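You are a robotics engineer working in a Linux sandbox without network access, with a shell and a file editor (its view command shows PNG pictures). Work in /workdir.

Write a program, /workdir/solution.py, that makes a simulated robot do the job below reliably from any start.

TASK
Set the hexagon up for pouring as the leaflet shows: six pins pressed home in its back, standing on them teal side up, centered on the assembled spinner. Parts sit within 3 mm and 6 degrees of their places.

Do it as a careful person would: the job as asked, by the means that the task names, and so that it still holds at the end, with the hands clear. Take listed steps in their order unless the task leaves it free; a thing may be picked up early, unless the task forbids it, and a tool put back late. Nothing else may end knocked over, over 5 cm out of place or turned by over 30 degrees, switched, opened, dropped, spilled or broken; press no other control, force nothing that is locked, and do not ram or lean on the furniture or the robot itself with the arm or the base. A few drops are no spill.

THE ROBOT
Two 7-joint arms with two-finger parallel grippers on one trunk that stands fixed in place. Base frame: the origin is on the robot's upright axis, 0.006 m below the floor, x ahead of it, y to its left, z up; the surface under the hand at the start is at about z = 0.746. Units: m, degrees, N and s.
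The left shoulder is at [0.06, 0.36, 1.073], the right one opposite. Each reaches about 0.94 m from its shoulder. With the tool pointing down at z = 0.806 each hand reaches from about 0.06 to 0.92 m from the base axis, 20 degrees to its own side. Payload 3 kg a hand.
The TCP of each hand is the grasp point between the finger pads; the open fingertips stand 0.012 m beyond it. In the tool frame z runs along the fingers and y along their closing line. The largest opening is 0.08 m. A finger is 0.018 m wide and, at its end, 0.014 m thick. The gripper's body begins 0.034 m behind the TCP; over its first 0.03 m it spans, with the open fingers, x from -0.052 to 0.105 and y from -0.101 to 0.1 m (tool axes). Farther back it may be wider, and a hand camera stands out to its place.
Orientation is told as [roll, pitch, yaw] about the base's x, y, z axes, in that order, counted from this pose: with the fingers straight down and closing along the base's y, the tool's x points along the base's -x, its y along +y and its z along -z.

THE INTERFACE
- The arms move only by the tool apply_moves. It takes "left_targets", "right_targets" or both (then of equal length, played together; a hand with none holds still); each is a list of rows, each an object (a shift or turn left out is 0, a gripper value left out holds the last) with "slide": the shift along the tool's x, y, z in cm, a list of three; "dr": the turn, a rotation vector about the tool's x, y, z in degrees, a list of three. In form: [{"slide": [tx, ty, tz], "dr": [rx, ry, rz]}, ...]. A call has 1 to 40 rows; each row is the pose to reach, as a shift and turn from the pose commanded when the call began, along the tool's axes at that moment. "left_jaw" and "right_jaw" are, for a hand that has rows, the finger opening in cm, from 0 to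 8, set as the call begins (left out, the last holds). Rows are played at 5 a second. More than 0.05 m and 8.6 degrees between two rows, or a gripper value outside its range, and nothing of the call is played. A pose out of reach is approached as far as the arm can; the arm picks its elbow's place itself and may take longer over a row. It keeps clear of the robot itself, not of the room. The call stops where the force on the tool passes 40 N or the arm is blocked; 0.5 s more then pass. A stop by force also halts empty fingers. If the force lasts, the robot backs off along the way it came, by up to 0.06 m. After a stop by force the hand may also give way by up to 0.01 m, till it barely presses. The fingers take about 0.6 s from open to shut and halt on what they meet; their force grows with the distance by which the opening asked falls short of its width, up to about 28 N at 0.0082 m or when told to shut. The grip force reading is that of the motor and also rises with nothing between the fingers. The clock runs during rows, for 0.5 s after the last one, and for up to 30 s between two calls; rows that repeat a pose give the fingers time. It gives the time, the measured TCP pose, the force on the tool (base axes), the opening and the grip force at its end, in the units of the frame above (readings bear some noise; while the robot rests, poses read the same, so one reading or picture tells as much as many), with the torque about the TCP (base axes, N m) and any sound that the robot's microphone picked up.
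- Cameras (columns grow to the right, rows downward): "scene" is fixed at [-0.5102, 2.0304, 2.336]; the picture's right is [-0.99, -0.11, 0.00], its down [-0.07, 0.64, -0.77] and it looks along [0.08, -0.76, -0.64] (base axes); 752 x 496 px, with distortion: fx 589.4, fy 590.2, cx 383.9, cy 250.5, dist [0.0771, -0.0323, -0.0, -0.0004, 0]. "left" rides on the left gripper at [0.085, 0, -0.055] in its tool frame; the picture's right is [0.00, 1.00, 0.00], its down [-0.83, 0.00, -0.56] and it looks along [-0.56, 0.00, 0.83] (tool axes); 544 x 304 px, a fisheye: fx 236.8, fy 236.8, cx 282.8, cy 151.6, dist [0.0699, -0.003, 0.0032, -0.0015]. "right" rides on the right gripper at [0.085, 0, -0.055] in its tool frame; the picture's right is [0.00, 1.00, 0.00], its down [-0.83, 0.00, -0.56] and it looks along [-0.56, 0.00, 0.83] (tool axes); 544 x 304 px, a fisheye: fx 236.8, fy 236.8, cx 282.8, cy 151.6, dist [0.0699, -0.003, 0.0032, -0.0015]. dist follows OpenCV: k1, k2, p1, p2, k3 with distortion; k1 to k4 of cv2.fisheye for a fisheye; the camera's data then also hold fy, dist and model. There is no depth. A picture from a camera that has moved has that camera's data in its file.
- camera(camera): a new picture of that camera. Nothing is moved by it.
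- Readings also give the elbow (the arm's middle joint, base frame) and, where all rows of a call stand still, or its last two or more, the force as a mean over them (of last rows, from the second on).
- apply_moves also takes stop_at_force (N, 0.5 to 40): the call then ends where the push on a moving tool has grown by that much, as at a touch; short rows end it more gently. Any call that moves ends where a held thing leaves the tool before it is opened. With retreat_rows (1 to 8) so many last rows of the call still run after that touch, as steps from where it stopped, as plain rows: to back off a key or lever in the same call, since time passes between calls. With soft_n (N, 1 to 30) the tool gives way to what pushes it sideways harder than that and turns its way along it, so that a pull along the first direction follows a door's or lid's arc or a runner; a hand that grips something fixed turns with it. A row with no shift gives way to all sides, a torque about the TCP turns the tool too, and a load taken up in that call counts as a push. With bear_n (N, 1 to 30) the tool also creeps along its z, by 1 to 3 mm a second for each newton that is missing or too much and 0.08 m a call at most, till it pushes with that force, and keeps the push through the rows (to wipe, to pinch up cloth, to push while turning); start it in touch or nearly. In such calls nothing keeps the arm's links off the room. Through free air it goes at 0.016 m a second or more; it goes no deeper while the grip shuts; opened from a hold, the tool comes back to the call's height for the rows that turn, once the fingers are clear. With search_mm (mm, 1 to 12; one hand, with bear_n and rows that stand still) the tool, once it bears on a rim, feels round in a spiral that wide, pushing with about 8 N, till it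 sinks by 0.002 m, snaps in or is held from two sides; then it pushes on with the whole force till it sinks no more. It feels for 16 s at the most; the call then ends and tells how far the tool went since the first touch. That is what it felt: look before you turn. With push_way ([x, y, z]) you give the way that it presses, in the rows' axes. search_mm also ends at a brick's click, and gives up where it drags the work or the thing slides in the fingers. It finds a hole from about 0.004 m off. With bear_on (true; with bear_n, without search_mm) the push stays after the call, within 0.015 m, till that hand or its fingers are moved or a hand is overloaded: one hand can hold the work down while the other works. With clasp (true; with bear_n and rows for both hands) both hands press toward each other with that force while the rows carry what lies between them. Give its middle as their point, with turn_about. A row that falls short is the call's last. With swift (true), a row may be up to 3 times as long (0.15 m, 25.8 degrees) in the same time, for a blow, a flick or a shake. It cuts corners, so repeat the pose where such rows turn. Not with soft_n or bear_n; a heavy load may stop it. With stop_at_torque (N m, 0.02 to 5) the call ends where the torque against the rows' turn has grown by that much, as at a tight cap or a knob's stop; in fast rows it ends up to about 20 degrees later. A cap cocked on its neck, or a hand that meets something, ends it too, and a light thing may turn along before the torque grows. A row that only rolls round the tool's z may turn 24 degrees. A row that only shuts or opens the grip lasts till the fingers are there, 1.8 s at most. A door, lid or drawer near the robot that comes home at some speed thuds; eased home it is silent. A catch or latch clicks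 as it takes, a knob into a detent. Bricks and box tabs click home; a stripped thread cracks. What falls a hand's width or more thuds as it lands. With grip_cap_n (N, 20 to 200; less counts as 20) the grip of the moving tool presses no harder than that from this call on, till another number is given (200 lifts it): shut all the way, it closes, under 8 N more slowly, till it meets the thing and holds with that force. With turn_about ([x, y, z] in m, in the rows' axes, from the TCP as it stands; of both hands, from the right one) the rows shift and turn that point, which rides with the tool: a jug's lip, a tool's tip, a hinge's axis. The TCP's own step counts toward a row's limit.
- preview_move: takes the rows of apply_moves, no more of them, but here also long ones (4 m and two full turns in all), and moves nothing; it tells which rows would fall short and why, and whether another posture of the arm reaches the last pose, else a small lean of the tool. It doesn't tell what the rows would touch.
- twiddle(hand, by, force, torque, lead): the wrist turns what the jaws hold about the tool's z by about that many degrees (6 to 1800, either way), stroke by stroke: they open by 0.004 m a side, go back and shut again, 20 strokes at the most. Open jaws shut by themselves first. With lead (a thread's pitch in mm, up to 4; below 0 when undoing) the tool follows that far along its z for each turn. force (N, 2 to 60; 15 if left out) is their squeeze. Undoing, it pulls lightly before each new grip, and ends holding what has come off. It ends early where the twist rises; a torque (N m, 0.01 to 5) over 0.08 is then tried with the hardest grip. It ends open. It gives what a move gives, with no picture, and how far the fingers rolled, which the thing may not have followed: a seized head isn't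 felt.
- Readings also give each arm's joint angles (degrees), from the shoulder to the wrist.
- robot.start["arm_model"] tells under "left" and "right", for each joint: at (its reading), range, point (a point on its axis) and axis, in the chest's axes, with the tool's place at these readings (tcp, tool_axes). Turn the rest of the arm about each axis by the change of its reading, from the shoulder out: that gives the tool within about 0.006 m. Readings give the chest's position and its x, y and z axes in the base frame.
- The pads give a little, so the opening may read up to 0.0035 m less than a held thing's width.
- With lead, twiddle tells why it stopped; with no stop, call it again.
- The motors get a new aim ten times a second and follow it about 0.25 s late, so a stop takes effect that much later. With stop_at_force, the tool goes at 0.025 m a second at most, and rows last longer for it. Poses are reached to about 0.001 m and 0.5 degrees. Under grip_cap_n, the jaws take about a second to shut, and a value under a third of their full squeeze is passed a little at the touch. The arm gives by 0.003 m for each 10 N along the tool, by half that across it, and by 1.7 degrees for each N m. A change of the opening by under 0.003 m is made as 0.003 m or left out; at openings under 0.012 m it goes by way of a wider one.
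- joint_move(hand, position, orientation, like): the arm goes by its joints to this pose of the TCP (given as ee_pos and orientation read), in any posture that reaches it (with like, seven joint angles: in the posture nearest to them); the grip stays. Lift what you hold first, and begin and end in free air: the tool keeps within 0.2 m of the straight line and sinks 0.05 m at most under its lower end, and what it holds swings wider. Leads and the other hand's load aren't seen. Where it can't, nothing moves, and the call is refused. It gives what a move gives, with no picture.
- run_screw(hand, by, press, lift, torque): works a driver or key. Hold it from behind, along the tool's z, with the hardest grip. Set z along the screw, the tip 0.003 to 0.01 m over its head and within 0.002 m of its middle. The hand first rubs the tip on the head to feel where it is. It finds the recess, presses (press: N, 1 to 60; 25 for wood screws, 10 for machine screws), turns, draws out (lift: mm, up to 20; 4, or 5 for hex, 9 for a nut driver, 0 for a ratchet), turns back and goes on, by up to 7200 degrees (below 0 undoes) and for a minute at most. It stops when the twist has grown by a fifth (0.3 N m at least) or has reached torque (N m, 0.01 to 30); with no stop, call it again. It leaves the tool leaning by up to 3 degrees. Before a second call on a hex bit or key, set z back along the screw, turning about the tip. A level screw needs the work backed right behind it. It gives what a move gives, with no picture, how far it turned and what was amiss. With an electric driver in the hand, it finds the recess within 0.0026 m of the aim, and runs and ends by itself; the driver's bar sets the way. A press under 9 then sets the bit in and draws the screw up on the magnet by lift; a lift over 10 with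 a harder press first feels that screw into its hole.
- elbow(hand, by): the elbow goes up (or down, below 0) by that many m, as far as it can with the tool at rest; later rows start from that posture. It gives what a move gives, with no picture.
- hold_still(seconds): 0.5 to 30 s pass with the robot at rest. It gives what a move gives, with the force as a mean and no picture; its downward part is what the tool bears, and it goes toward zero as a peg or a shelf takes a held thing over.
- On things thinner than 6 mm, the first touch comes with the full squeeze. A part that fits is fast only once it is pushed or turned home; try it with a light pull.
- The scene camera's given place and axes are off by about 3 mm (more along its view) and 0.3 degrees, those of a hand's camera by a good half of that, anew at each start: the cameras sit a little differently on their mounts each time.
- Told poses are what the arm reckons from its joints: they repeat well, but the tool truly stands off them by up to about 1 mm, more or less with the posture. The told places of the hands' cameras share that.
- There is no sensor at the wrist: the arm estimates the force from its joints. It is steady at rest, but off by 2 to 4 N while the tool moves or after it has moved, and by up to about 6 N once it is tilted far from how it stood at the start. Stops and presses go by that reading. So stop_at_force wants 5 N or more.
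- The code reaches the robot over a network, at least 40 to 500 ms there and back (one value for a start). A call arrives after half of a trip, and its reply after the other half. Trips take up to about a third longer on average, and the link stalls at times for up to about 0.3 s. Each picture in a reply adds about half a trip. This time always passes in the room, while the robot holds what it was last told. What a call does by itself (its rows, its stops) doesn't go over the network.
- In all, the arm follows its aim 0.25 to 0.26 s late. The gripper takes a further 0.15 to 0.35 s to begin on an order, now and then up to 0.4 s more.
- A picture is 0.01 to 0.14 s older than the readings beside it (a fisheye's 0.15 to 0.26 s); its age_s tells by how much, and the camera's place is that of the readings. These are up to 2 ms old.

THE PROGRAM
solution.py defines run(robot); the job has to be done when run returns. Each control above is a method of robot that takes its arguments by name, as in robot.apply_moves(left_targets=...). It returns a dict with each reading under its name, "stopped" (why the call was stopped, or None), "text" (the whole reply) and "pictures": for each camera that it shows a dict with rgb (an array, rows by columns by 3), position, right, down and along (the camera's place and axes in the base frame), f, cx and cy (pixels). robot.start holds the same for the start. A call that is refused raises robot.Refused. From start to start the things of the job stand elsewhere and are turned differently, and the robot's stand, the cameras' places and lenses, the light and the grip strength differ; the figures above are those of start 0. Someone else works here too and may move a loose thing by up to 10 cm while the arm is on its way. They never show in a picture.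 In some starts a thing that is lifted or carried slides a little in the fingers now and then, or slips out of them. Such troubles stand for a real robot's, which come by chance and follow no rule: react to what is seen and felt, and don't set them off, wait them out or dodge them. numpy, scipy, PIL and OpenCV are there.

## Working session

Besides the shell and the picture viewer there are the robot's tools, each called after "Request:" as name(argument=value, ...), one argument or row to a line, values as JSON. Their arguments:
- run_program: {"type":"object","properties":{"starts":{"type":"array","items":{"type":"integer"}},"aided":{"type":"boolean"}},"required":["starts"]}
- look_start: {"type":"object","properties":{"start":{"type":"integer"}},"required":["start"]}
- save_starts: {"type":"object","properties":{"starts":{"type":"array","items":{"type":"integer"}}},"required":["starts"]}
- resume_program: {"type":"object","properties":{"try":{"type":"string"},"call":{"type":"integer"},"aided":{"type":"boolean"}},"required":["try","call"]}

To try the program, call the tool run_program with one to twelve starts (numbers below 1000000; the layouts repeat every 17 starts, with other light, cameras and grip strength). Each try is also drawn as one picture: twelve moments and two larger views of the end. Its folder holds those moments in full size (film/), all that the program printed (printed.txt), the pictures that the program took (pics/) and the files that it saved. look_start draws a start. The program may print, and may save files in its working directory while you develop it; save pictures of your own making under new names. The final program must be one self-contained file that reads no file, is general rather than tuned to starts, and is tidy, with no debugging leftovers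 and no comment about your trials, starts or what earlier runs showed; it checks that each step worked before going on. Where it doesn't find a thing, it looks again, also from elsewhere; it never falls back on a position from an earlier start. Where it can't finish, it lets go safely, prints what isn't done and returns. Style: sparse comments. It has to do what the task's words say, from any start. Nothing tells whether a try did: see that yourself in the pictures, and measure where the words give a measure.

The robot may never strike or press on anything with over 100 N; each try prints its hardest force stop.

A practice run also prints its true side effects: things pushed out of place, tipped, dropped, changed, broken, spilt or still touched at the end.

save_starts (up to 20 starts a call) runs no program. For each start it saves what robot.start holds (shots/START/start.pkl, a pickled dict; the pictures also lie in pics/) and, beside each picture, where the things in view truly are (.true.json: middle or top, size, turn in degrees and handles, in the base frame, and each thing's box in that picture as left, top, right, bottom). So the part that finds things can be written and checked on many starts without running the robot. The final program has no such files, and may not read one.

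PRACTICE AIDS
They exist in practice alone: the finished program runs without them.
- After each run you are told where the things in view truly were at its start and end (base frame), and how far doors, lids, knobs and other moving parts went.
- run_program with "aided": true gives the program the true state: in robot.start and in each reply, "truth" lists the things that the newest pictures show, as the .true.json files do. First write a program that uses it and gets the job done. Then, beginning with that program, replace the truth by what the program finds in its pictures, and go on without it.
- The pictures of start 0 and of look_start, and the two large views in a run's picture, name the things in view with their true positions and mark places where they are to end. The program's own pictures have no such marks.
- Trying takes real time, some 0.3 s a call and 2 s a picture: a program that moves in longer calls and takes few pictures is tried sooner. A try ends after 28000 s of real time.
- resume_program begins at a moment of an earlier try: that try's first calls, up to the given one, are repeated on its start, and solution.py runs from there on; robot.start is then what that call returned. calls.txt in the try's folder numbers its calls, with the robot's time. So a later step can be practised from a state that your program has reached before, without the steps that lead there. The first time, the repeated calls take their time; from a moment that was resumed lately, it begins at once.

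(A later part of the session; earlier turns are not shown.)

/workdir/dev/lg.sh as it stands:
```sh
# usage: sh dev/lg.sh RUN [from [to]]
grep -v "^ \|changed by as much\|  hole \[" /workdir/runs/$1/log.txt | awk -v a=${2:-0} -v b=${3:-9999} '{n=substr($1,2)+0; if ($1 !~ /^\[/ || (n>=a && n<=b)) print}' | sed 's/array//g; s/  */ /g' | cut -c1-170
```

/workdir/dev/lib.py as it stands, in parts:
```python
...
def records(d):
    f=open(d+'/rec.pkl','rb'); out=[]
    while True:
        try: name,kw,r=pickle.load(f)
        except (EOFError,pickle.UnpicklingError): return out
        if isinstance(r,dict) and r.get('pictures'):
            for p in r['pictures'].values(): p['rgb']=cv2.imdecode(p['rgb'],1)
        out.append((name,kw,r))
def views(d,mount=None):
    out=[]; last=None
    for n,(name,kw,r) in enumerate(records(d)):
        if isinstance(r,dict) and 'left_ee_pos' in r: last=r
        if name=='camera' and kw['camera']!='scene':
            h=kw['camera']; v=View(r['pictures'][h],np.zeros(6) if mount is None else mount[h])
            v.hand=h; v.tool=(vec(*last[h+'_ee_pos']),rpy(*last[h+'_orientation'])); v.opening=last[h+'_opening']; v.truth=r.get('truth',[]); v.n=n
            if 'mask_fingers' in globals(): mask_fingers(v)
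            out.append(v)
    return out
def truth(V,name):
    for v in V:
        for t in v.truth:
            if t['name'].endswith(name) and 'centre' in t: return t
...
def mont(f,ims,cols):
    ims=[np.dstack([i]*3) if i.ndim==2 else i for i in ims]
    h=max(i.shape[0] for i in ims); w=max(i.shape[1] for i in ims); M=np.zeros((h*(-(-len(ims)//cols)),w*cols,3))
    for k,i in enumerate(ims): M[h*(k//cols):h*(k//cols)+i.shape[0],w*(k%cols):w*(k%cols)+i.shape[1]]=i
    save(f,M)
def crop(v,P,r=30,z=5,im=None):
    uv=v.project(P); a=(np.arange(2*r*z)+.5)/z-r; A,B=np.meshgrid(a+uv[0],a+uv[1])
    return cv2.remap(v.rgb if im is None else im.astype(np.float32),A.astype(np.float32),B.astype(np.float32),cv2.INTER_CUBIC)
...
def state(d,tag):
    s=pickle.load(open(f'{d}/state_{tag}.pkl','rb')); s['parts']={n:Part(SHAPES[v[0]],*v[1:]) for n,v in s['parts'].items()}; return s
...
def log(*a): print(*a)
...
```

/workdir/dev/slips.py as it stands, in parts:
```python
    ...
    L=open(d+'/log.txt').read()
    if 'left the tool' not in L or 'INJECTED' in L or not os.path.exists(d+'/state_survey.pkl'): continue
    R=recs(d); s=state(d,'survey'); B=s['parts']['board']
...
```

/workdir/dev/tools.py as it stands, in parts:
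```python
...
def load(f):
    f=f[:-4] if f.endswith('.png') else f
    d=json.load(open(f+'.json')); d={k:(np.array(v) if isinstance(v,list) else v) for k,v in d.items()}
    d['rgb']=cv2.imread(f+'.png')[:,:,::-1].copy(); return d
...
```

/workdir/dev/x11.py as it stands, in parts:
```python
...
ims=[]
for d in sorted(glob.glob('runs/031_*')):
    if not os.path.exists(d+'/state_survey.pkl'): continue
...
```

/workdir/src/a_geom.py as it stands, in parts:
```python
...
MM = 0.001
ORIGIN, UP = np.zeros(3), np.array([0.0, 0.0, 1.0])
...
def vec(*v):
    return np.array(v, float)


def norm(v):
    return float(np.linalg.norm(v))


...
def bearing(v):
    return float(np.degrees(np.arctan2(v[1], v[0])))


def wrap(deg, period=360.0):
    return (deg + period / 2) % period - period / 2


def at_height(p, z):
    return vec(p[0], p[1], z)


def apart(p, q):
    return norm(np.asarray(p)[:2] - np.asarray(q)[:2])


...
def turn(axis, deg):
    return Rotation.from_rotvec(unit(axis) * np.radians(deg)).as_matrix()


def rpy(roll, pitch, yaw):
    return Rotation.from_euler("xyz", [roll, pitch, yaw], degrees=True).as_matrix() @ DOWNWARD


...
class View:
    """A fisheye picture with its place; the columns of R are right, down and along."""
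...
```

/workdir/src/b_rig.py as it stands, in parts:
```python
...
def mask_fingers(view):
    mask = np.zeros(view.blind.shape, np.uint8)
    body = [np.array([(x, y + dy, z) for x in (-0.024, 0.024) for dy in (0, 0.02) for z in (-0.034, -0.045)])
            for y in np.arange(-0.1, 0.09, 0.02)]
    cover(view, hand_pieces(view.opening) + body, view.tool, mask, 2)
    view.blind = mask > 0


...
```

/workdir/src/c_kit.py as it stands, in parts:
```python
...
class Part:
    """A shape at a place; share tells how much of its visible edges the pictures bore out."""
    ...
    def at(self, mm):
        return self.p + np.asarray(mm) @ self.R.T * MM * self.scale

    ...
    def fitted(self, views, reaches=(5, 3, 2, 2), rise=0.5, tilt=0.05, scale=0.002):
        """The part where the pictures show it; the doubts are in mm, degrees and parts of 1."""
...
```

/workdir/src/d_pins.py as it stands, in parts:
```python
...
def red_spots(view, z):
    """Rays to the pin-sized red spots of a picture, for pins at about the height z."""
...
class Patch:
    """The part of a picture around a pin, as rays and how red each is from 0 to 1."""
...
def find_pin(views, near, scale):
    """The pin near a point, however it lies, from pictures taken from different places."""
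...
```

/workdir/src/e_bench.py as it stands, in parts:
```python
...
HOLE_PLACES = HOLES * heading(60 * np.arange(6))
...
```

```bash
cd /workdir && cp -r src dev/src_bak5 && cat dev/rec.py dev/full.py dev/ex19.py dev/mk.sh dev/x12.py; sh dev/lg.sh 046_start66 230 420
```

```text
import pickle as _pickle, traceback as _tb, builtins as _b
class Recorder:
    def __init__(s, robot):
        s._r=robot; s.start=robot.start; s.Refused=robot.Refused; s.n=0; s.t=0; s.truth=robot.start.get('truth',[]); s.f=open('rec.pkl','wb'); s._dump('start',{},robot.start)
    def _dump(s,name,kw,r):
        if isinstance(r,dict):
            r=dict(r)
            if r.get('pictures'): r['pictures']={c:{**p,'rgb':cv2.imencode('.png',p['rgb'])[1]} for c,p in r['pictures'].items()} if name in('camera','start') else None
        _pickle.dump((name,kw,r),s.f); s.f.flush()
    def __getattr__(s,name):
        def call(**kw):
            s.n+=1
            if s.n>LIMIT: raise RuntimeError('call limit')
            try: r=s._slip(kw) if name=='apply_moves' else getattr(s._r,name)(**kw)
            except s.Refused as e:
                s._dump(name,kw,'REFUSED '+str(e)); log('REFUSED',name,e); raise
            s._dump(name,kw,r); s.t=r.get('time',s.t)
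            if name=='camera': s.truth=r.get('truth',[])
            if r.get('stopped'): log('   stopped:',r['stopped'][:150])
            for l in r['text'].split('\n'):
                if name!='camera' and ('heard' in l or 'out of reach' in l) and l.strip()!='heard: snap': log('   text:',l[:200])
            return r
        return call
    def _slip(s,kw):
        for h in list(DUE):
            T=kw.get(h+'_targets')
            if kw.get(h+'_jaw',0)>1.15: del DUE[h]
            elif T and len(T)>2 and 'stop_at_force' not in kw and max(norm(T[-1]['slide']),norm(T[-1]['dr']))>1:
                if DUE[h]<=len(T):
                    k=max(1,DUE.pop(h)); r=s._r.apply_moves(**{h+'_targets':T[:k]}); log('INJECTED SLIP',h,r[h+'_ee_pos'],r[h+'_orientation'])
                    s._r.apply_moves(**{h+'_targets':[{}]*4,h+'_jaw':100*r[h+'_opening']+(4 if abs(rpy(*r[h+'_orientation'])[2,2])<0.4 else 1.4)})
                    if abs(rpy(*r[h+'_orientation'])[2,2])<0.4: s._r.apply_moves(**{h+'_targets':[{'slide':[0,0,-2]}]*2})
                    r=s._r.apply_moves(**{h+'_targets':[{}]*4,h+'_jaw':0}); r['stopped']='the held thing left the tool'; return r
                DUE[h]-=len(T)
        return s._r.apply_moves(**kw)
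    def tr(s,name,near=None,say=True):
        L=[t for t in s.truth if t['name'].endswith(name) and 'centre' in t]
        if near is not None: L.sort(key=lambda t:np.linalg.norm(np.array(t['centre'])-near))
        if L:
            if say: log('   TRUTH',name,L[0]['centre'],L[0].get('yaw'),L[0].get('tilt'),L[0].get('foot_top_z'))
            return L[0]
_logf=open('log.txt','w') if __name__!='__offline__' else None
REC=None
LIMIT=800
np.set_printoptions(suppress=True,linewidth=200,precision=4)
DUE={}
def SLIP(hand): return None
def log(*a):
    if a and isinstance(a[0],str) and a[0]=='gripped':
        n=SLIP(a[1])
        if n: DUE[a[1]]=n
    _b.print('[%d %.0fs]'%(REC.n,REC.t) if REC else '',*a,file=_logf,flush=True)
def checkpoint(bench,tag):
    d={k:v for k,v in bench.__dict__.items() if k not in('rig','parts','pins','held')}; d['snaps']=bench.rig.snaps
    d['parts']={n:([k for k,s in SHAPES.items() if s is p.shape][0],p.p,p.R,p.scale) for n,p in bench.parts.items()}
    d['pins']=[(p.c,p.n,p.scale,p.miss) for p in bench.pins]; d['mount']=bench.rig.mount; d['call']=REC.n
    d['at']=np.r_[bench.rig.pose('left')[0],bench.rig.pose('right')[0],REC.t]
    _pickle.dump(d,open('state_%s.pkl'%tag,'wb')); log('CHECKPOINT',tag)
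def restore(bench,blob):
    import base64; d=_pickle.loads(base64.b64decode(blob))
    bench.rig.mount=d.pop('mount'); bench.rig.snaps=d.pop('snaps',6); bench.parts={n:Part(SHAPES[v[0]],*v[1:]) for n,v in d.pop('parts').items()}; bench.pins=[Pin(*p) for p in d.pop('pins')]
    bench.__dict__.update(d)
SNAP=False
def snap(tag):
    if not SNAP: return
    REC.camera(camera='left'); T=list(REC.truth); REC.camera(camera='scene'); T=max(T,REC.truth,key=lambda T:sum(t['name'].endswith(('pin','panel')) for t in T))
    P=[t for t in T if t['name'].endswith('panel')]; Q=[t for t in T if t['name'].endswith('platter')]
    log('SNAP',tag,[(t['centre'],t['yaw'],t['tilt']) for t in P+Q],
        ' '.join('%.0f/%s'%(1000*norm(np.array(t['centre'])-P[0]['centre']),t['tilt']) for t in T if t['name'].endswith('pin')) if P else '')

_run=run
def run(robot):
    global REC
    REC=Recorder(robot)
    try: _run(REC)
    except Exception: log(_tb.format_exc())
    log('END')

def SLIP(hand):
    return PLAN[hand].pop(0) if PLAN.get(hand) else None
def run(robot):
    global REC,SNAP,LIMIT
    REC=Recorder(robot); bench=Bench(REC); restore(bench,BLOB); LIMIT=MAXCALLS
    try:
        work(bench,list(STEPS)[FIRST:]); bench.clear_hands()
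    except Exception: log(_tb.format_exc())
# usage: sh dev/mk.sh exN STATEFILE
cd /workdir; sh dev/build.sh $1; echo "BLOB='$(base64 -w0 $2)'" >> solution.py
exec(open('/workdir/dev/lib.py').read())
def records(d):
    return [pickle.load(open(d+'/rec.pkl','rb'))]
for d in sorted(glob.glob('runs/02[68]_*')+glob.glob('runs/03[19]_*')):
    if os.path.exists(d+'/state_mount_platter.pkl'):
        b=offline(d,'mount_platter'); c=midair(b,'left')
        print(d,int(d.split('start')[1])%17,b.call,b.parts['platter'].p[:2],c[:2],b.parts['board'].local(c)[:2].round(),round(apart(c,b.parts['platter'].p),2),'L %.3f'%span('left',c-0.083*ACROSS,axes(ACROSS,UP)),'R',np.round([span('right',*p) for p in face_eyes('right',c)+[(c+0.083*ACROSS,DOWNWARD)]],3),wrist_turns('right',face_eyes('right',c)).round())
[231 499s] short 2.7 [ 0.4 -1. 1.3]
[236 506s] push 6.0 -0.2 [-3. -1.1 14.7] 1
[246 526s] examined left [0.3426 0.2854 0.7593] None
[250 536s] examined left [ 0.5812 -0.1674 0.7593] None
[254 545s] examined left [ 0.4067 -0.1066 0.7614] (([ 0.4064, -0.1067, 0.7567]), ([-0.082 , -0.9966, 0. ]), 0.1)
[259 558s] gripped left 0.0141
[269 583s] examined left [0.5363 0.0842 0.7573] (([0.5363, 0.084 , 0.7586]), ([-0.8436, 0.3645, 0.3943]), 0.28)
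[273 592s] gripped left 0.0122
[282 605s] examined left [0.5363 0.0842 0.7573] (([0.5368, 0.0848, 0.7583]), ([-0.8581, 0.3818, 0.3432]), 0.27)
[287 615s] gripped left 0.0122
[296 629s] examined left [0.5363 0.0842 0.7573] (([0.5365, 0.085 , 0.7568]), ([-0.9165, 0.4001, 0. ]), 0.23)
[300 637s] gripped left 0.0003
[308 654s] handover [-1.1 0. 1.6] [ 0.04 -0.01 1. ] 0.16
[312 662s] gripped right 0.0119
[319 681s] hover [-1.2 0.3 1.1] [ 0.01 -0. 1. ] 0.02 hex [-0.4 0.8 0. ] 0.95
[322 686s] short 2.3 [-0.7 -1.1 2.1]
[326 692s] push 4.5 0.6 [-1.8 -2.3 12.3] 1
[336 714s] examined left [ 0.4114 -0.1927 0.7567] (([ 0.4112, -0.1922, 0.7567]), ([0.6467, 0.7628, 0. ]), 0.07)
[341 727s] gripped left 0.0109
[351 747s] examined left [0.5363 0.0842 0.7573] (([0.5387, 0.0838, 0.7568]), ([0.8363, 0.5483, 0. ]), 0.24)
[356 760s] gripped left 0.0003
[365 777s] handover [-0.9 -0. 1.9] [-0.02 -0.01 1. ] 0.2
[369 785s] gripped right 0.0119
[376 805s] hover [-1. 0. 0.6] [ 0.02 -0.04 1. ] 0.03 hex [ 1.5 0.6 -0.1] 1.0
[379 810s] short 2.4 [-0.1 0.2 1.9]
[389 824s] push 13.5 -3.2 [-2.4 -2.8 22.3] 1
[397 838s] refind hexagon [ 0.9 -0.4 -0.5] 0.0 0.93
[417 876s] examined left [ 0.5092 -0.0108 0.7593] None
RuntimeError: call limit
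```

```bash
cd /workdir && grep -n "" runs/046_start66/log.txt | sed -n '/^[0-9]*:\[397/,/^[0-9]*:\[417/p' | cut -c1-170; cat > dev/y1.py <<'E'
exec(open('/workdir/dev/lib.py').read())
d='runs/046_start66'
s=state(d,'survey'); V={v.n:v for v in views(d,s['mount'])}
W=[V[395],V[397]]
panel=s['parts']['hexagon']
print(panel.p, truth(W,'panel'))
t=truth(W,'panel'); 
best=max((Part(panel.shape,at_height(t['centre'],panel.p[2]),turn(UP,a),panel.scale).fitted(W,(9,6,4,3,2)) for a in range(0,60,5)),key=lambda p:p.share)
print(best.p,best.share)
ims=[]
for v in W:
    for hole in HOLE_PLACES:
        c=best.at(hole+UP*8); p=Patch(v,c); red=v.red[p.uv[:,1],p.uv[:,0]]; ro=v.rosy[p.uv[:,1],p.uv[:,0]]
        print(len(red),np.percentile(red,[35,70,90,95,99]),np.percentile(ro,[35,70,90,95,99]),p.shows_pin)
        ims.append(crop(v,c,20,5))
for v in W:
    for hole in HOLE_PLACES:
        c=best.at(hole+UP*8); ims.append(crop(v,c,20,5,v.red)*200+60)
for v in W:
    for hole in HOLE_PLACES:
        c=best.at(hole+UP*8); ims.append(crop(v,c,20,5,v.rosy)*200+60)
mont('m.png',ims,6)
E
python3 dev/y1.py
```

```text
65:[397 838s] refind hexagon [ 0.9 -0.4 -0.5] 0.0 0.93
66:[397 838s]   hole [ 0.5 -0.   8.2] 0.9 0.02
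67:[397 838s]   hole [ 0.2 -0.   7.7] 0.9 0.02
68:[397 838s]   hole [ 0.4 -0.2  7. ] 1.1 0.01
69:[397 838s]   hole [0.1 0.3 9.3] 1.2 0.06
70:[397 838s]   hole [1.8 0.1 9.4] 5.4 0.02
71:[417 876s] examined left [ 0.5092 -0.0108  0.7593] None
[ 0.568 -0.066  0.766] {'name': 'small hexagon panel', 'centre': [0.572, -0.063, 0.759], 'size': [0.191, 0.165, 0.016], 'yaw': 32.0, 'tilt': 0, 'foot_top_z': [0.751, 0.767]}
[ 0.572 -0.063  0.766] 0.9361111111111111
305 [0.217 0.435 0.94  0.971 0.993] [-0.006  0.086  0.653  0.764  0.799] True
349 [0.198 0.406 0.697 0.821 0.943] [-0.012  0.092  0.545  0.589  0.662] True
441 [0.151 0.209 0.421 0.442 0.529] [0.004 0.034 0.343 0.381 0.397] False
441 [0.169 0.288 0.964 1.001 1.019] [0.    0.041 0.717 0.842 0.885] True
349 [0.259 0.509 0.961 1.027 1.048] [0.009 0.197 0.702 0.778 0.844] True
305 [0.26  0.528 0.984 1.008 1.043] [0.007 0.11  0.655 0.777 0.817] True
305 [0.216 0.446 0.864 0.89  0.933] [0.    0.08  0.587 0.698 0.726] True
305 [0.22  0.395 0.769 0.877 0.979] [-0.004  0.084  0.546  0.645  0.71 ] True
349 [0.178 0.288 0.466 0.692 0.882] [-0.001  0.059  0.358  0.385  0.535] True
441 [0.188 0.297 0.924 0.965 1.007] [0.01  0.049 0.643 0.781 0.826] True
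441 [0.213 0.335 0.94  0.964 0.981] [-0.001  0.05   0.689  0.791  0.821] True
349 [0.241 0.527 0.931 0.956 0.99 ] [0.013 0.132 0.679 0.74  0.808] True
```

View /workdir/m.png

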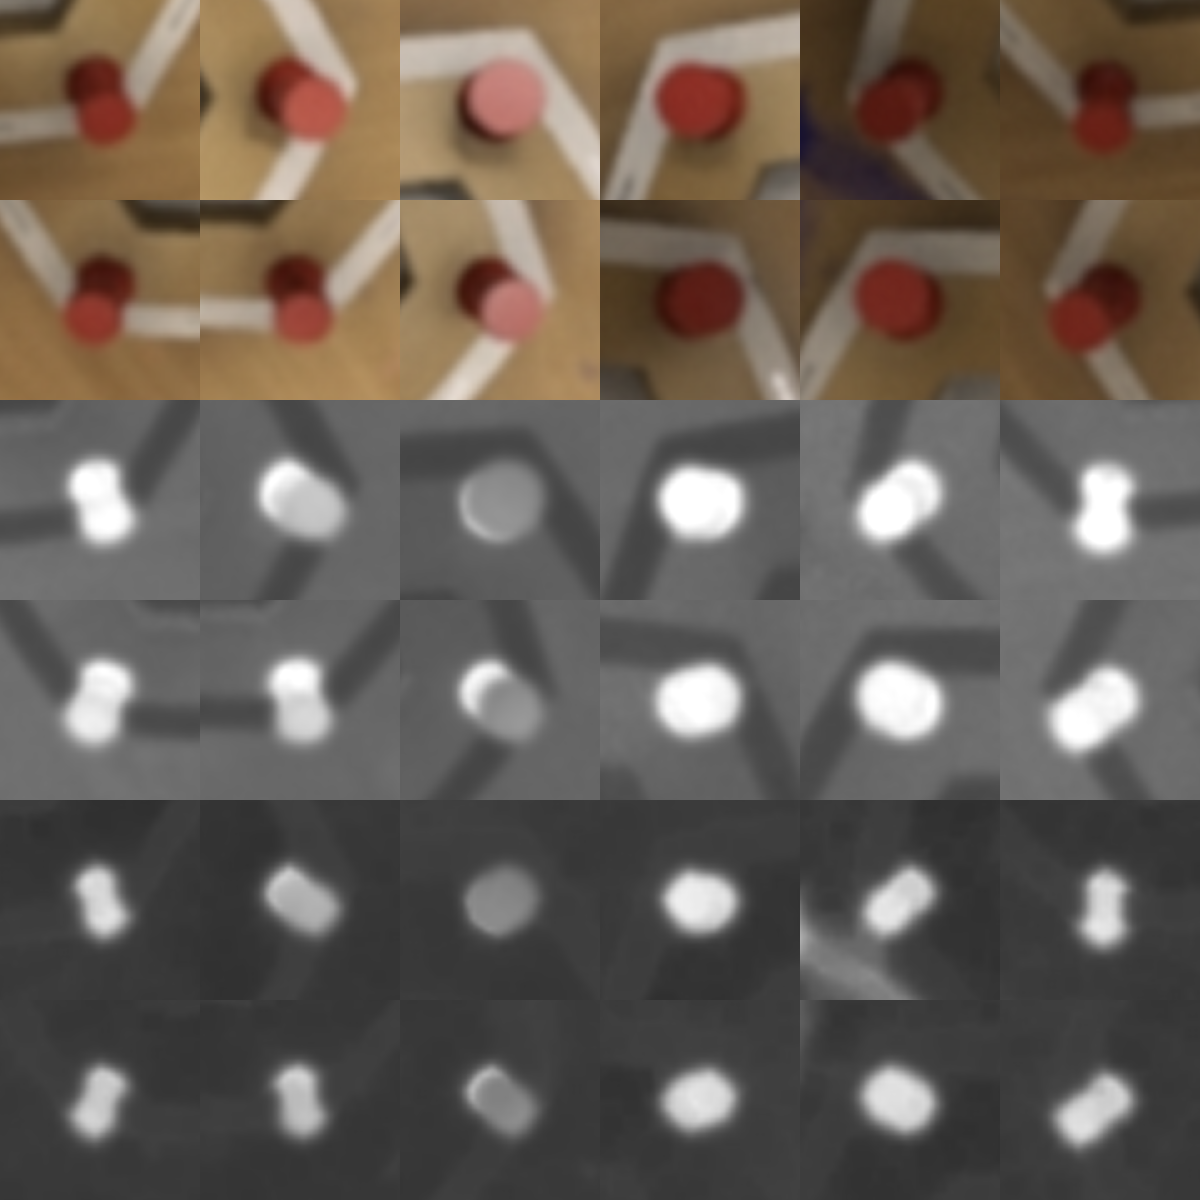

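```bash
cd /workdir && cat > dev/y2.py <<'E'
exec(open('/workdir/dev/lib.py').read())
d='runs/046_start66'
s=state(d,'survey'); V={v.n:v for v in views(d,s['mount'])}
W=[V[k] for k in (267,269,280,282,349,351)]
ims=[]
c=vec(0.5363,0.0842,0.7573)
for v in W: ims.append(crop(v,c,40,3)[20:220,20:220])
for v in W: ims.append(crop(v,c,40,3,v.red)[20:220,20:220]*200+60)
for v in W: ims.append(crop(v,c,40,3,v.rosy)[20:220,20:220]*200+60)
for v in W:
    p=Patch(v,c); im=np.zeros(v.red.shape,np.float32); im[p.uv[:,1],p.uv[:,0]]=p.share*200+55
    im=cv2.dilate(im,np.ones((1,2),np.uint8)); ims.append(crop(v,c,40,3,im)[20:220,20:220])
    red=v.red[p.uv[:,1],p.uv[:,0]]; print(np.percentile(red,[10,20,35,50,60,70,80,90,95]))
mont('m.png',ims,6)
E
python3 dev/y2.py
```

```text
[0.201 0.207 0.217 0.234 0.255 0.325 0.691 0.97  1.049]
[0.206 0.214 0.226 0.253 0.279 0.362 0.713 0.98  1.102]
[0.199 0.207 0.217 0.23  0.254 0.326 0.676 0.96  1.052]
[0.205 0.213 0.226 0.252 0.283 0.348 0.696 0.926 1.025]
[0.197 0.203 0.211 0.222 0.234 0.324 0.62  0.966 1.057]
[0.209 0.217 0.228 0.246 0.273 0.349 0.677 0.905 1.   ]
```

View /workdir/m.png

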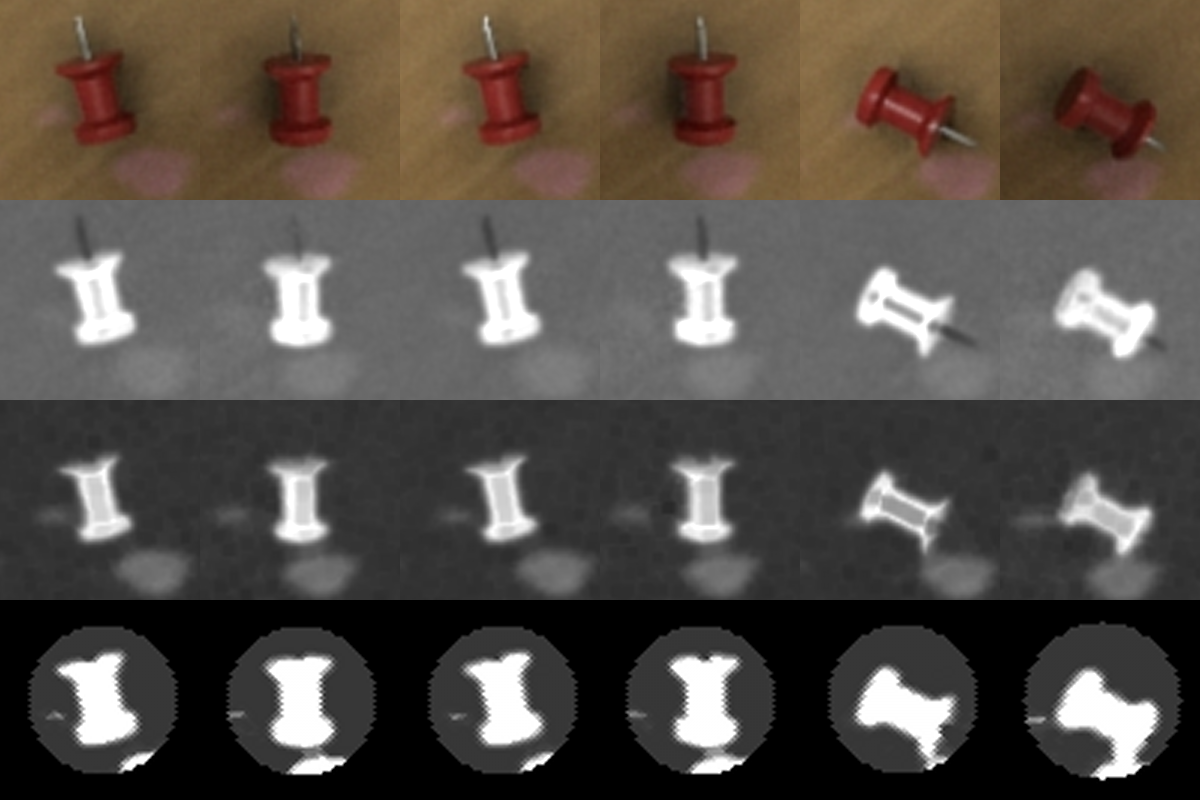

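```bash
cd /workdir && cat > dev/y3.py <<'E'
exec(open('/workdir/dev/lib.py').read())
import re
out=[];hx=[]
for d in sorted(glob.glob('runs/031_*')+glob.glob('runs/039_*')+glob.glob('runs/04[36]_*')):
    if not os.path.exists(d+'/state_survey.pkl'): continue
    s=state(d,'survey'); R=records(d); 
    def raw(n):
        name,kw,r=R[n]
        if name!='camera': return None
        h=kw['camera']; k=n
        while not(isinstance(R[k][2],dict) and 'left_ee_pos' in R[k][2]): k-=1
        last=R[k][2]; p=dict(r['pictures'][h]); p['rgb']=cv2.imencode('.png',p['rgb'])[1]
        return dict(pic=p,mount=s['mount'][h],hand=h,tool=(vec(*last[h+'_ee_pos']),rpy(*last[h+'_orientation'])),opening=last[h+'_opening'],truth=r.get('truth',[]),n=n)
    cams=[n for n,x in enumerate(R) if x[0]=='camera']
    for l in open(d+'/log.txt'):
        m=re.match(r'\[(\d+) \d+s\] examined (\w+) \[([^\]]*)\]',l)
        if m:
            n=int(m[1]); 
            if n>560: continue
            i=cams.index(n); out.append(dict(d=d,n=n,near=np.array(m[3].split(),float),scale=s['scale'],top=s['top'],V=[raw(cams[i-1]),raw(n)]))
        m=re.match(r'\[(\d+) \d+s\] refind hexagon',l)
        if m:
            n=int(m[1]); i=cams.index(n); hx.append(dict(d=d,n=n,scale=s['scale'],top=s['top'],V=[raw(cams[i-1]),raw(n)]))
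    print(d,len(out),len(hx))
pickle.dump(out,open('dev/exam.pkl','wb')); pickle.dump(hx,open('dev/hexes.pkl','wb'))
print([t for t in out[0]['V'][0]['truth'] if 'pin' in t['name']])
E
python3 dev/y3.py | tail -4
```

```text
runs/046_start76 556 228
runs/046_start77 564 233
runs/046_start82 580 237
[{'name': 'spinner foot', 'centre': [0.734, 0.122, 0.773], 'size': [0.129, 0.129, 0.039], 'yaw': 175.0, 'tilt': 0, 'foot_top_z': [0.754, 0.793]}, {'name': 'jumbo pin', 'centre': [0.569, 0.018, 0.76], 'size': [0.013, 0.013, 0.023], 'yaw': 54.0, 'tilt': 92, 'foot_top_z': [0.752, 0.768]}, {'name': 'jumbo pin', 'centre': [0.691, -0.043, 0.76], 'size': [0.013, 0.013, 0.023], 'yaw': 50.0, 'tilt': 92, 'foot_top_z': [0.752, 0.768]}, {'name': 'jumbo pin', 'centre': [0.482, -0.16, 0.758], 'size': [0.013, 0.013, 0.023], 'yaw': -169.0, 'tilt': 180, 'foot_top_z': [0.746, 0.77]}, {'name': 'jumbo pin', 'centre': [0.553, -0.231, 0.76], 'size': [0.013, 0.013, 0.023], 'yaw': 101.0, 'tilt': 92, 'foot_top_z': [0.752, 0.768]}, {'name': 'jumbo pin', 'centre': [0.497, -0.25, 0.76], 'size': [0.013, 0.013, 0.023], 'yaw': -39.0, 'tilt': 92, 'foot_top_z': [0.752, 0.768]}, {'name': 'jumbo pin', 'centre': [0.561, -0.274, 0.76], 'size': [0.013, 0.013, 0.023], 'yaw': 114.0, 'tilt': 92, 'foot_top_z': [0.752, 0.768]}, {'name': 'spinner kit board', 'centre': [0.674, 0.038, 0.76], 'size': [0.814, 0.314, 0.028], 'yaw': -96.0, 'tilt': 0, 'foot_top_z': [0.746, 0.774]}]
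```

```bash
cd /workdir && cat >> dev/lib.py <<'E'
def cooked(r):
    p=dict(r['pic']); p['rgb']=cv2.imdecode(p['rgb'],1); v=View(p,r['mount']); v.hand,v.tool,v.opening,v.truth,v.n=r['hand'],r['tool'],r['opening'],r['truth'],r['n']; mask_fingers(v); return v
E
cat > dev/y4.py <<'E'
exec(open('/workdir/dev/lib.py').read())
E=pickle.load(open('dev/exam.pkl','rb')); res=[]
for e in E:
    V=[cooked(r) for r in e['V']]
    T=[t for t in V[0].truth+V[1].truth if t['name'].endswith(' pin') and apart(t['centre'],e['near'])<0.03]
    T=min(T,key=lambda t:apart(t['centre'],e['near'])) if T else None
    sp=[c for v in V for c in red_spots(v,e['top']+0.009) if apart(c,e['near'])<0.035]
    c=min(sp,key=lambda c:apart(c,e['near'])) if sp else e['near']
    pin=find_pin(V,c,e['scale'])
    res.append((e['d'],e['n'],T,bool(sp),None if pin is None else (pin.c,pin.n,pin.miss,pin.at(12))))
pickle.dump(res,open('dev/res_%s.pkl'%sys.argv[1],'wb'))
E
cat > dev/y5.py <<'E'
exec(open('/workdir/dev/lib.py').read())
res=pickle.load(open('dev/res_%s.pkl'%sys.argv[1],'rb')); A=[]
for i,(d,n,T,sp,f) in enumerate(res):
    if T is None:
        if f is not None: print(i,d,n,'FALSE',sp,round(f[2],2))
        elif sp: print(i,d,n,'spot only')
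        continue
    if f is None: print(i,d,n,'MISSED',sp,T['tilt']); continue
    tilt=np.degrees(np.arccos(f[1][2])); dy=wrap(bearing(f[1])-T['yaw'],90) if 60<T['tilt']<120 else 0
    err=(f[3]-T['centre'])/MM; A.append([*err,tilt-T['tilt'],f[2]])
    if f[2]>0.17 or abs(tilt-T['tilt'])>9 or norm(err[:2])>3 or not sp: print(i,d,n,sp,T['tilt'],round(tilt),err.round(1),round(f[2],2))
A=np.array(A); print(len(A),np.median(A,0),np.percentile(np.abs(A-np.median(A,0)),[68,95,99],axis=0),sep='\n')
E
time python3 dev/y4.py old; python3 dev/y5.py old
```

```text
6 runs/031_start43 195 True 180 1 [0.6 0.3 0.5] 0.01
28 runs/031_start45 34 True 0 179 [-1.1 -0.2  0.2] 0.01
31 runs/031_start45 114 MISSED True 92
34 runs/031_start45 177 True 180 1 [0.7 0.6 0.5] 0.01
35 runs/031_start45 182 True 180 0 [-0.3  0.1  0.7] 0.01
45 runs/031_start46 219 True 180 1 [-0.3 -0.1  0.5] 0.03
46 runs/031_start46 224 True 180 1 [ 0.9 -0.2  0.6] 0.02
47 runs/031_start46 241 True 180 0 [-1.4 -0.1  0.3] 0.01
51 runs/031_start46 343 True 0 179 [-0.2 -0.2  0. ] 0.01
58 runs/031_start48 253 True 0 179 [ 0.3 -0.1  0.3] 0.01
59 runs/031_start48 258 True 0 179 [-1.  -0.9  0.9] 0.01
60 runs/031_start48 283 True 126 53 [-0.2  0.1 -0.8] 0.02
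61 runs/031_start48 288 True 126 51 [-1.1 -0.8 -0.2] 0.03
62 runs/031_start48 297 True 180 1 [ 0.9  0.3 -0. ] 0.02
68 runs/031_start50 98 True 0 179 [-0.3 -0.1 -0.6] 0.01
69 runs/031_start50 103 True 0 179 [-0.3 -1.1  0.3] 0.01
75 runs/031_start50 353 True 0 179 [0.4 0.1 0.6] 0.01
113 runs/031_start55 116 True 92 81 [-1.2 -0.1  2. ] 0.06
123 runs/031_start55 355 True 92 81 [-0.6 -0.2  1.6] 0.06
128 runs/031_start56 135 True 92 82 [ 0.1 -0.3  2.1] 0.03
132 runs/031_start56 247 True 0 179 [-0.7 -0.2 -0.4] 0.01
134 runs/031_start56 280 True 0 179 [ 0.  -0.4  0.2] 0.01
165 runs/039_start49 177 True 92 79 [-0.7  1.9  2.9] 0.11
170 runs/039_start49 393 True 0 179 [ 0.3 -0.2  0.2] 0.01
171 runs/039_start49 497 FALSE True 0.02
172 runs/039_start49 551 True 0 179 [ 0.5 -0.2  1.3] 0.01
180 runs/039_start51 220 True 180 2 [0.3 0.6 1. ] 0.02
182 runs/039_start51 264 True 0 179 [-0.6 -1.  -0.4] 0.02
196 runs/039_start52 358 True 0 176 [ 0.2 -0.2  0. ] 0.01
201 runs/039_start53 137 True 0 179 [-0.4 -0.5  0.7] 0.01
202 runs/039_start53 142 True 0 178 [-0.7  0.3 -0.5] 0.01
203 runs/039_start53 166 True 0 88 [-32.3 -14.9  -7.2] 0.02
204 runs/039_start53 204 True 92 70 [-0.5 -0.4  3. ] 0.03
206 runs/039_start53 261 True 0 179 [-0.9  0.8  0.1] 0.01
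209 runs/039_start53 343 True 0 178 [-0.3  0.6  0. ] 0.01
210 runs/039_start53 381 True 180 0 [0.1 0.2 0.6] 0.01
219 runs/039_start54 302 True 0 180 [-0.2 -0.6  0. ] 0.01
220 runs/039_start57 50 True 0 179 [-0.3  0.3  0.2] 0.01
227 runs/039_start57 238 True 0 180 [-0.5  0.8  0.4] 0.01
228 runs/039_start57 262 FALSE True 0.02
235 runs/039_start58 130 True 0 180 [-1.1 -1.   0.6] 0.01
242 runs/039_start58 318 True 180 1 [-0.2 -0.9 -0.6] 0.01
243 runs/039_start58 336 True 180 0 [ 0.5  0.1 -0.6] 0.01
248 runs/039_start60 165 True 180 1 [0.1 0.4 0.7] 0.01
249 runs/039_start60 206 True 92 88 [1.  0.3 0.6] 0.18
254 runs/039_start60 304 True 92 82 [-0.6 -0.1  0.4] 0.02
262 runs/039_start62 205 True 0 179 [-0.5 -0.3  0.5] 0.01
263 runs/039_start62 210 True 0 179 [-0.6 -0.3 -0.1] 0.01
264 runs/039_start62 234 True 180 2 [-0.7  0.4  1. ] 0.01
272 runs/039_start63 223 True 180 0 [ 0.1  0.  -0.4] 0.03
273 runs/039_start63 262 True 2 179 [-0.1  0.7  0.8] 0.01
274 runs/039_start63 266 True 0 180 [ 0.  -0.4 -0.1] 0.01
279 runs/039_start65 114 FALSE True 0.02
283 runs/039_start65 255 True 0 179 [0.3 0.1 2. ] 0.01
284 runs/039_start65 260 True 0 179 [-1.5 -0.6  0.8] 0.01
285 runs/039_start65 285 True 126 51 [0.3 0.1 1. ] 0.02
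286 runs/039_start65 290 True 126 50 [-1.4 -0.6 -1. ] 0.03
287 runs/039_start65 299 True 180 1 [1.  0.5 0.8] 0.03
290 runs/043_start132 108 MISSED True 0
295 runs/043_start132 215 True 0 178 [-0.5 -0.4 -0.1] 0.01
303 runs/043_start201 257 True 0 179 [-0.9 -0.4  1.7] 0.01
304 runs/043_start201 263 True 0 179 [-0.9 -0.4  0.9] 0.01
305 runs/043_start201 288 True 126 52 [-0.6  0.1 -0.3] 0.02
306 runs/043_start201 293 True 126 50 [-1.1 -0.7 -0.4] 0.06
307 runs/043_start201 302 True 141 35 [-1.   0.5  0.4] 0.02
308 runs/043_start201 307 True 141 39 [-1.2  0.  -0.5] 0.06
309 runs/043_start201 316 FALSE True 0.02
325 runs/043_start208 161 True 92 55 [-0.5 -1.   3.7] 0.1
337 runs/043_start210 107 True 92 83 [0.3 0.2 0.8] 0.02
338 runs/043_start210 148 True 0 179 [-0.1  0.4 -0. ] 0.01
343 runs/043_start210 288 True 0 179 [ 0.  -0.3  0.3] 0.01
346 runs/043_start313 110 True 92 80 [-1.  -1.   1.9] 0.03
352 runs/043_start313 246 True 0 179 [-0.5 -0.3  0. ] 0.01
355 runs/043_start313 279 True 4 178 [ 0.8 -0.6  0.9] 0.01
361 runs/043_start333 138 True 92 81 [-0.   0.3  0.2] 0.03
368 runs/043_start338 43 True 92 82 [-0.1 -0.3  0.4] 0.04
379 runs/043_start338 315 True 2 179 [ 0.4  0.3 -0.2] 0.01
381 runs/043_start346 35 True 0 179 [-0.7 -1.2  0.6] 0.01
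390 runs/043_start346 299 True 0 179 [-1.5  0.1  0.2] 0.01
396 runs/043_start351 193 True 180 2 [0.  1.8 0.4] 0.02
397 runs/043_start351 232 True 92 82 [ 0.1 -1.1  0.1] 0.02
403 runs/043_start352 107 True 180 97 [ 3.5  2.9 -4. ] 0.31
406 runs/043_start352 182 True 180 0 [ 0.7  0.1 -0.4] 0.03
409 runs/043_start352 281 True 180 85 [ 9.   8.8 -2.1] 0.33
410 runs/043_start352 314 True 0 179 [-0.6 -0.8  0.7] 0.01
414 runs/043_start352 448 True 180 0 [-0.5  0.   0.4] 0.01
415 runs/043_start352 474 spot only
416 runs/043_start352 478 spot only
422 runs/043_start359 150 True 0 179 [ 1.1  0.4 -0.6] 0.02
423 runs/043_start359 155 True 0 178 [-0.2 -0.3  0.6] 0.01
425 runs/043_start359 250 True 0 179 [-0.4 -0.4  0.7] 0.01
426 runs/043_start359 270 True 0 178 [-0.  -0.5  0.6] 0.01
427 runs/043_start359 296 MISSED True 92
431 runs/046_start132 111 True 0 179 [-0.6 -0.6 -0.2] 0.01
439 runs/046_start149 109 True 0 179 [-1.  -0.6  0.6] 0.01
458 runs/046_start61 339 True 92 83 [-1.1 -0.9  1.4] 0.04
462 runs/046_start66 105 True 92 71 [ 0.5 -0.2  1.2] 0.29
463 runs/046_start66 119 True 92 88 [ 0.4 -0.4 -0.1] 0.24
466 runs/046_start66 246 spot only
469 runs/046_start66 269 True 92 67 [ 0.1 -0.6  1.4] 0.28
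470 runs/046_start66 282 True 92 95 [-0.  -0.6 -1. ] 0.23
471 runs/046_start66 296 True 92 90 [-0.1 -0.4 -0.7] 0.22
473 runs/046_start66 351 True 92 87 [-1.  -1.   0.1] 0.24
474 runs/046_start66 417 True 0 179 [-0.5 -0.7  0.3] 0.01
475 runs/046_start66 441 True 0 179 [-0.4 -0.6 -0.3] 0.01
476 runs/046_start66 467 True 0 179 [-0.5 -0.7 -0.6] 0.01
477 runs/046_start66 492 True 0 179 [ 0.2 -0.9  0.2] 0.01
478 runs/046_start66 516 True 0 179 [ 0.2 -0.9  0.6] 0.01
479 runs/046_start66 549 True 0 179 [ 0.4 -1.1  0.2] 0.02
482 runs/046_start67 145 True 0 178 [-0.   0.3 -1.2] 0.01
483 runs/046_start67 150 True 0 179 [ 0.1 -0.5  0.2] 0.01
493 runs/046_start68 220 True 0 179 [-0.1 -0.8  0.2] 0.01
494 runs/046_start68 248 spot only
505 runs/046_start71 263 True 0 179 [-0.4 -1.2  0.7] 0.01
512 runs/046_start72 177 True 92 81 [-1.4 -0.   1.7] 0.06
520 runs/046_start72 358 True 92 81 [-1.   0.5  2.6] 0.06
524 runs/046_start72 388 True 92 78 [-1.3  0.3  2.1] 0.06
532 runs/046_start73 259 True 0 179 [ 0.8  0.2 -0.4] 0.01
533 runs/046_start73 264 True 0 178 [ 0.4 -0.6  0.2] 0.01
536 runs/046_start73 299 True 0 179 [ 0.1 -0.5 -0.2] 0.01
538 runs/046_start76 103 True 180 2 [0.8 0.7 1.2] 0.02
543 runs/046_start76 256 spot only
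560 runs/046_start77 209 FALSE True 0.03
563 runs/046_start77 306 True 180 0 [-0.1  0.8  0.5] 0.02
570 runs/046_start82 263 True 126 53 [-0.3  0.3 -0.6] 0.03
571 runs/046_start82 268 True 126 51 [-0.9 -1.  -0.6] 0.04
572 runs/046_start82 276 True 0 179 [ 0.  -0.2  0.3] 0.01
573 runs/046_start82 280 True 0 179 [-0.8 -1.   0.4] 0.01
574 runs/046_start82 304 True 0 179 [ 0.4 -0.3  0.8] 0.01
575 runs/046_start82 310 True 136 40 [-0.6  0.3 -0.5] 0.03
576 runs/046_start82 316 True 136 41 [-1.4 -1.2 -0.6] 0.03
579 runs/046_start82 333 FALSE True 0.03
526
[-0.058  0.071  0.4   -3.357  0.016]
[[  0.71    0.541   0.728   3.294   0.007]
 [  1.407   1.125   1.569 182.435   0.045]
 [  1.886   1.794   2.473 182.783   0.219]]
real	2m9.795s
user	2m9.411s
sys	0m0.568s
```

```bash
cd /workdir && sed -i 's/tilt=np.degrees(np.arccos(f\[1\]\[2\]))/tilt=np.degrees(np.arccos(-f[1][2]))/' dev/y5.py && python3 dev/y5.py old; cat > dev/y6.py <<'E'
exec(open('/workdir/dev/lib.py').read())
E=pickle.load(open('dev/exam.pkl','rb')); res=pickle.load(open('dev/res_%s.pkl'%sys.argv[1],'rb')); ims=[]
for i in map(int,sys.argv[2].split(',')):
    e=E[i]; V=[cooked(r) for r in e['V']]; T=res[i][2]; c=vec(*T['centre']) if T else e['near']
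    for v in V:
        im=crop(v,c,50,2); cv2.putText(im,str(i),(3,14),0,0.5,(255,255,0)); ims.append(im)
    ims.append(crop(V[0],c,50,2,V[0].red)*200+60)
mont('m.png',ims,6)
E
python3 dev/y6.py old 31,290,427,403,409,325,204,165,249,462,415,466,494,543
```

```text
31 runs/031_start45 114 MISSED True 92
171 runs/039_start49 497 FALSE True 0.02
203 runs/039_start53 166 True 0 92 [-32.3 -14.9  -7.2] 0.02
204 runs/039_start53 204 True 92 110 [-0.5 -0.4  3. ] 0.03
228 runs/039_start57 262 FALSE True 0.02
249 runs/039_start60 206 True 92 92 [1.  0.3 0.6] 0.18
279 runs/039_start65 114 FALSE True 0.02
290 runs/043_start132 108 MISSED True 0
309 runs/043_start201 316 FALSE True 0.02
325 runs/043_start208 161 True 92 125 [-0.5 -1.   3.7] 0.1
399 runs/043_start351 289 True 0 179 [-0.4 -1.1  6.9] 0.02
403 runs/043_start352 107 True 180 83 [ 3.5  2.9 -4. ] 0.31
409 runs/043_start352 281 True 180 95 [ 9.   8.8 -2.1] 0.33
415 runs/043_start352 474 spot only
416 runs/043_start352 478 spot only
427 runs/043_start359 296 MISSED True 92
462 runs/046_start66 105 True 92 109 [ 0.5 -0.2  1.2] 0.29
463 runs/046_start66 119 True 92 92 [ 0.4 -0.4 -0.1] 0.24
466 runs/046_start66 246 spot only
469 runs/046_start66 269 True 92 113 [ 0.1 -0.6  1.4] 0.28
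470 runs/046_start66 282 True 92 85 [-0.  -0.6 -1. ] 0.23
471 runs/046_start66 296 True 92 90 [-0.1 -0.4 -0.7] 0.22
473 runs/046_start66 351 True 92 93 [-1.  -1.   0.1] 0.24
494 runs/046_start68 248 spot only
524 runs/046_start72 388 True 92 102 [-1.3  0.3  2.1] 0.06
539 runs/046_start76 142 True 92 83 [-0.   1.   0.5] 0.08
543 runs/046_start76 256 spot only
560 runs/046_start77 209 FALSE True 0.03
579 runs/046_start82 333 FALSE True 0.03
526
[-0.058  0.071  0.4   -0.035  0.016]
[[ 0.71   0.541  0.728  2.161  0.007]
 [ 1.407  1.125  1.569  5.105  0.045]
 [ 1.886  1.794  2.473 20.408  0.219]]
```

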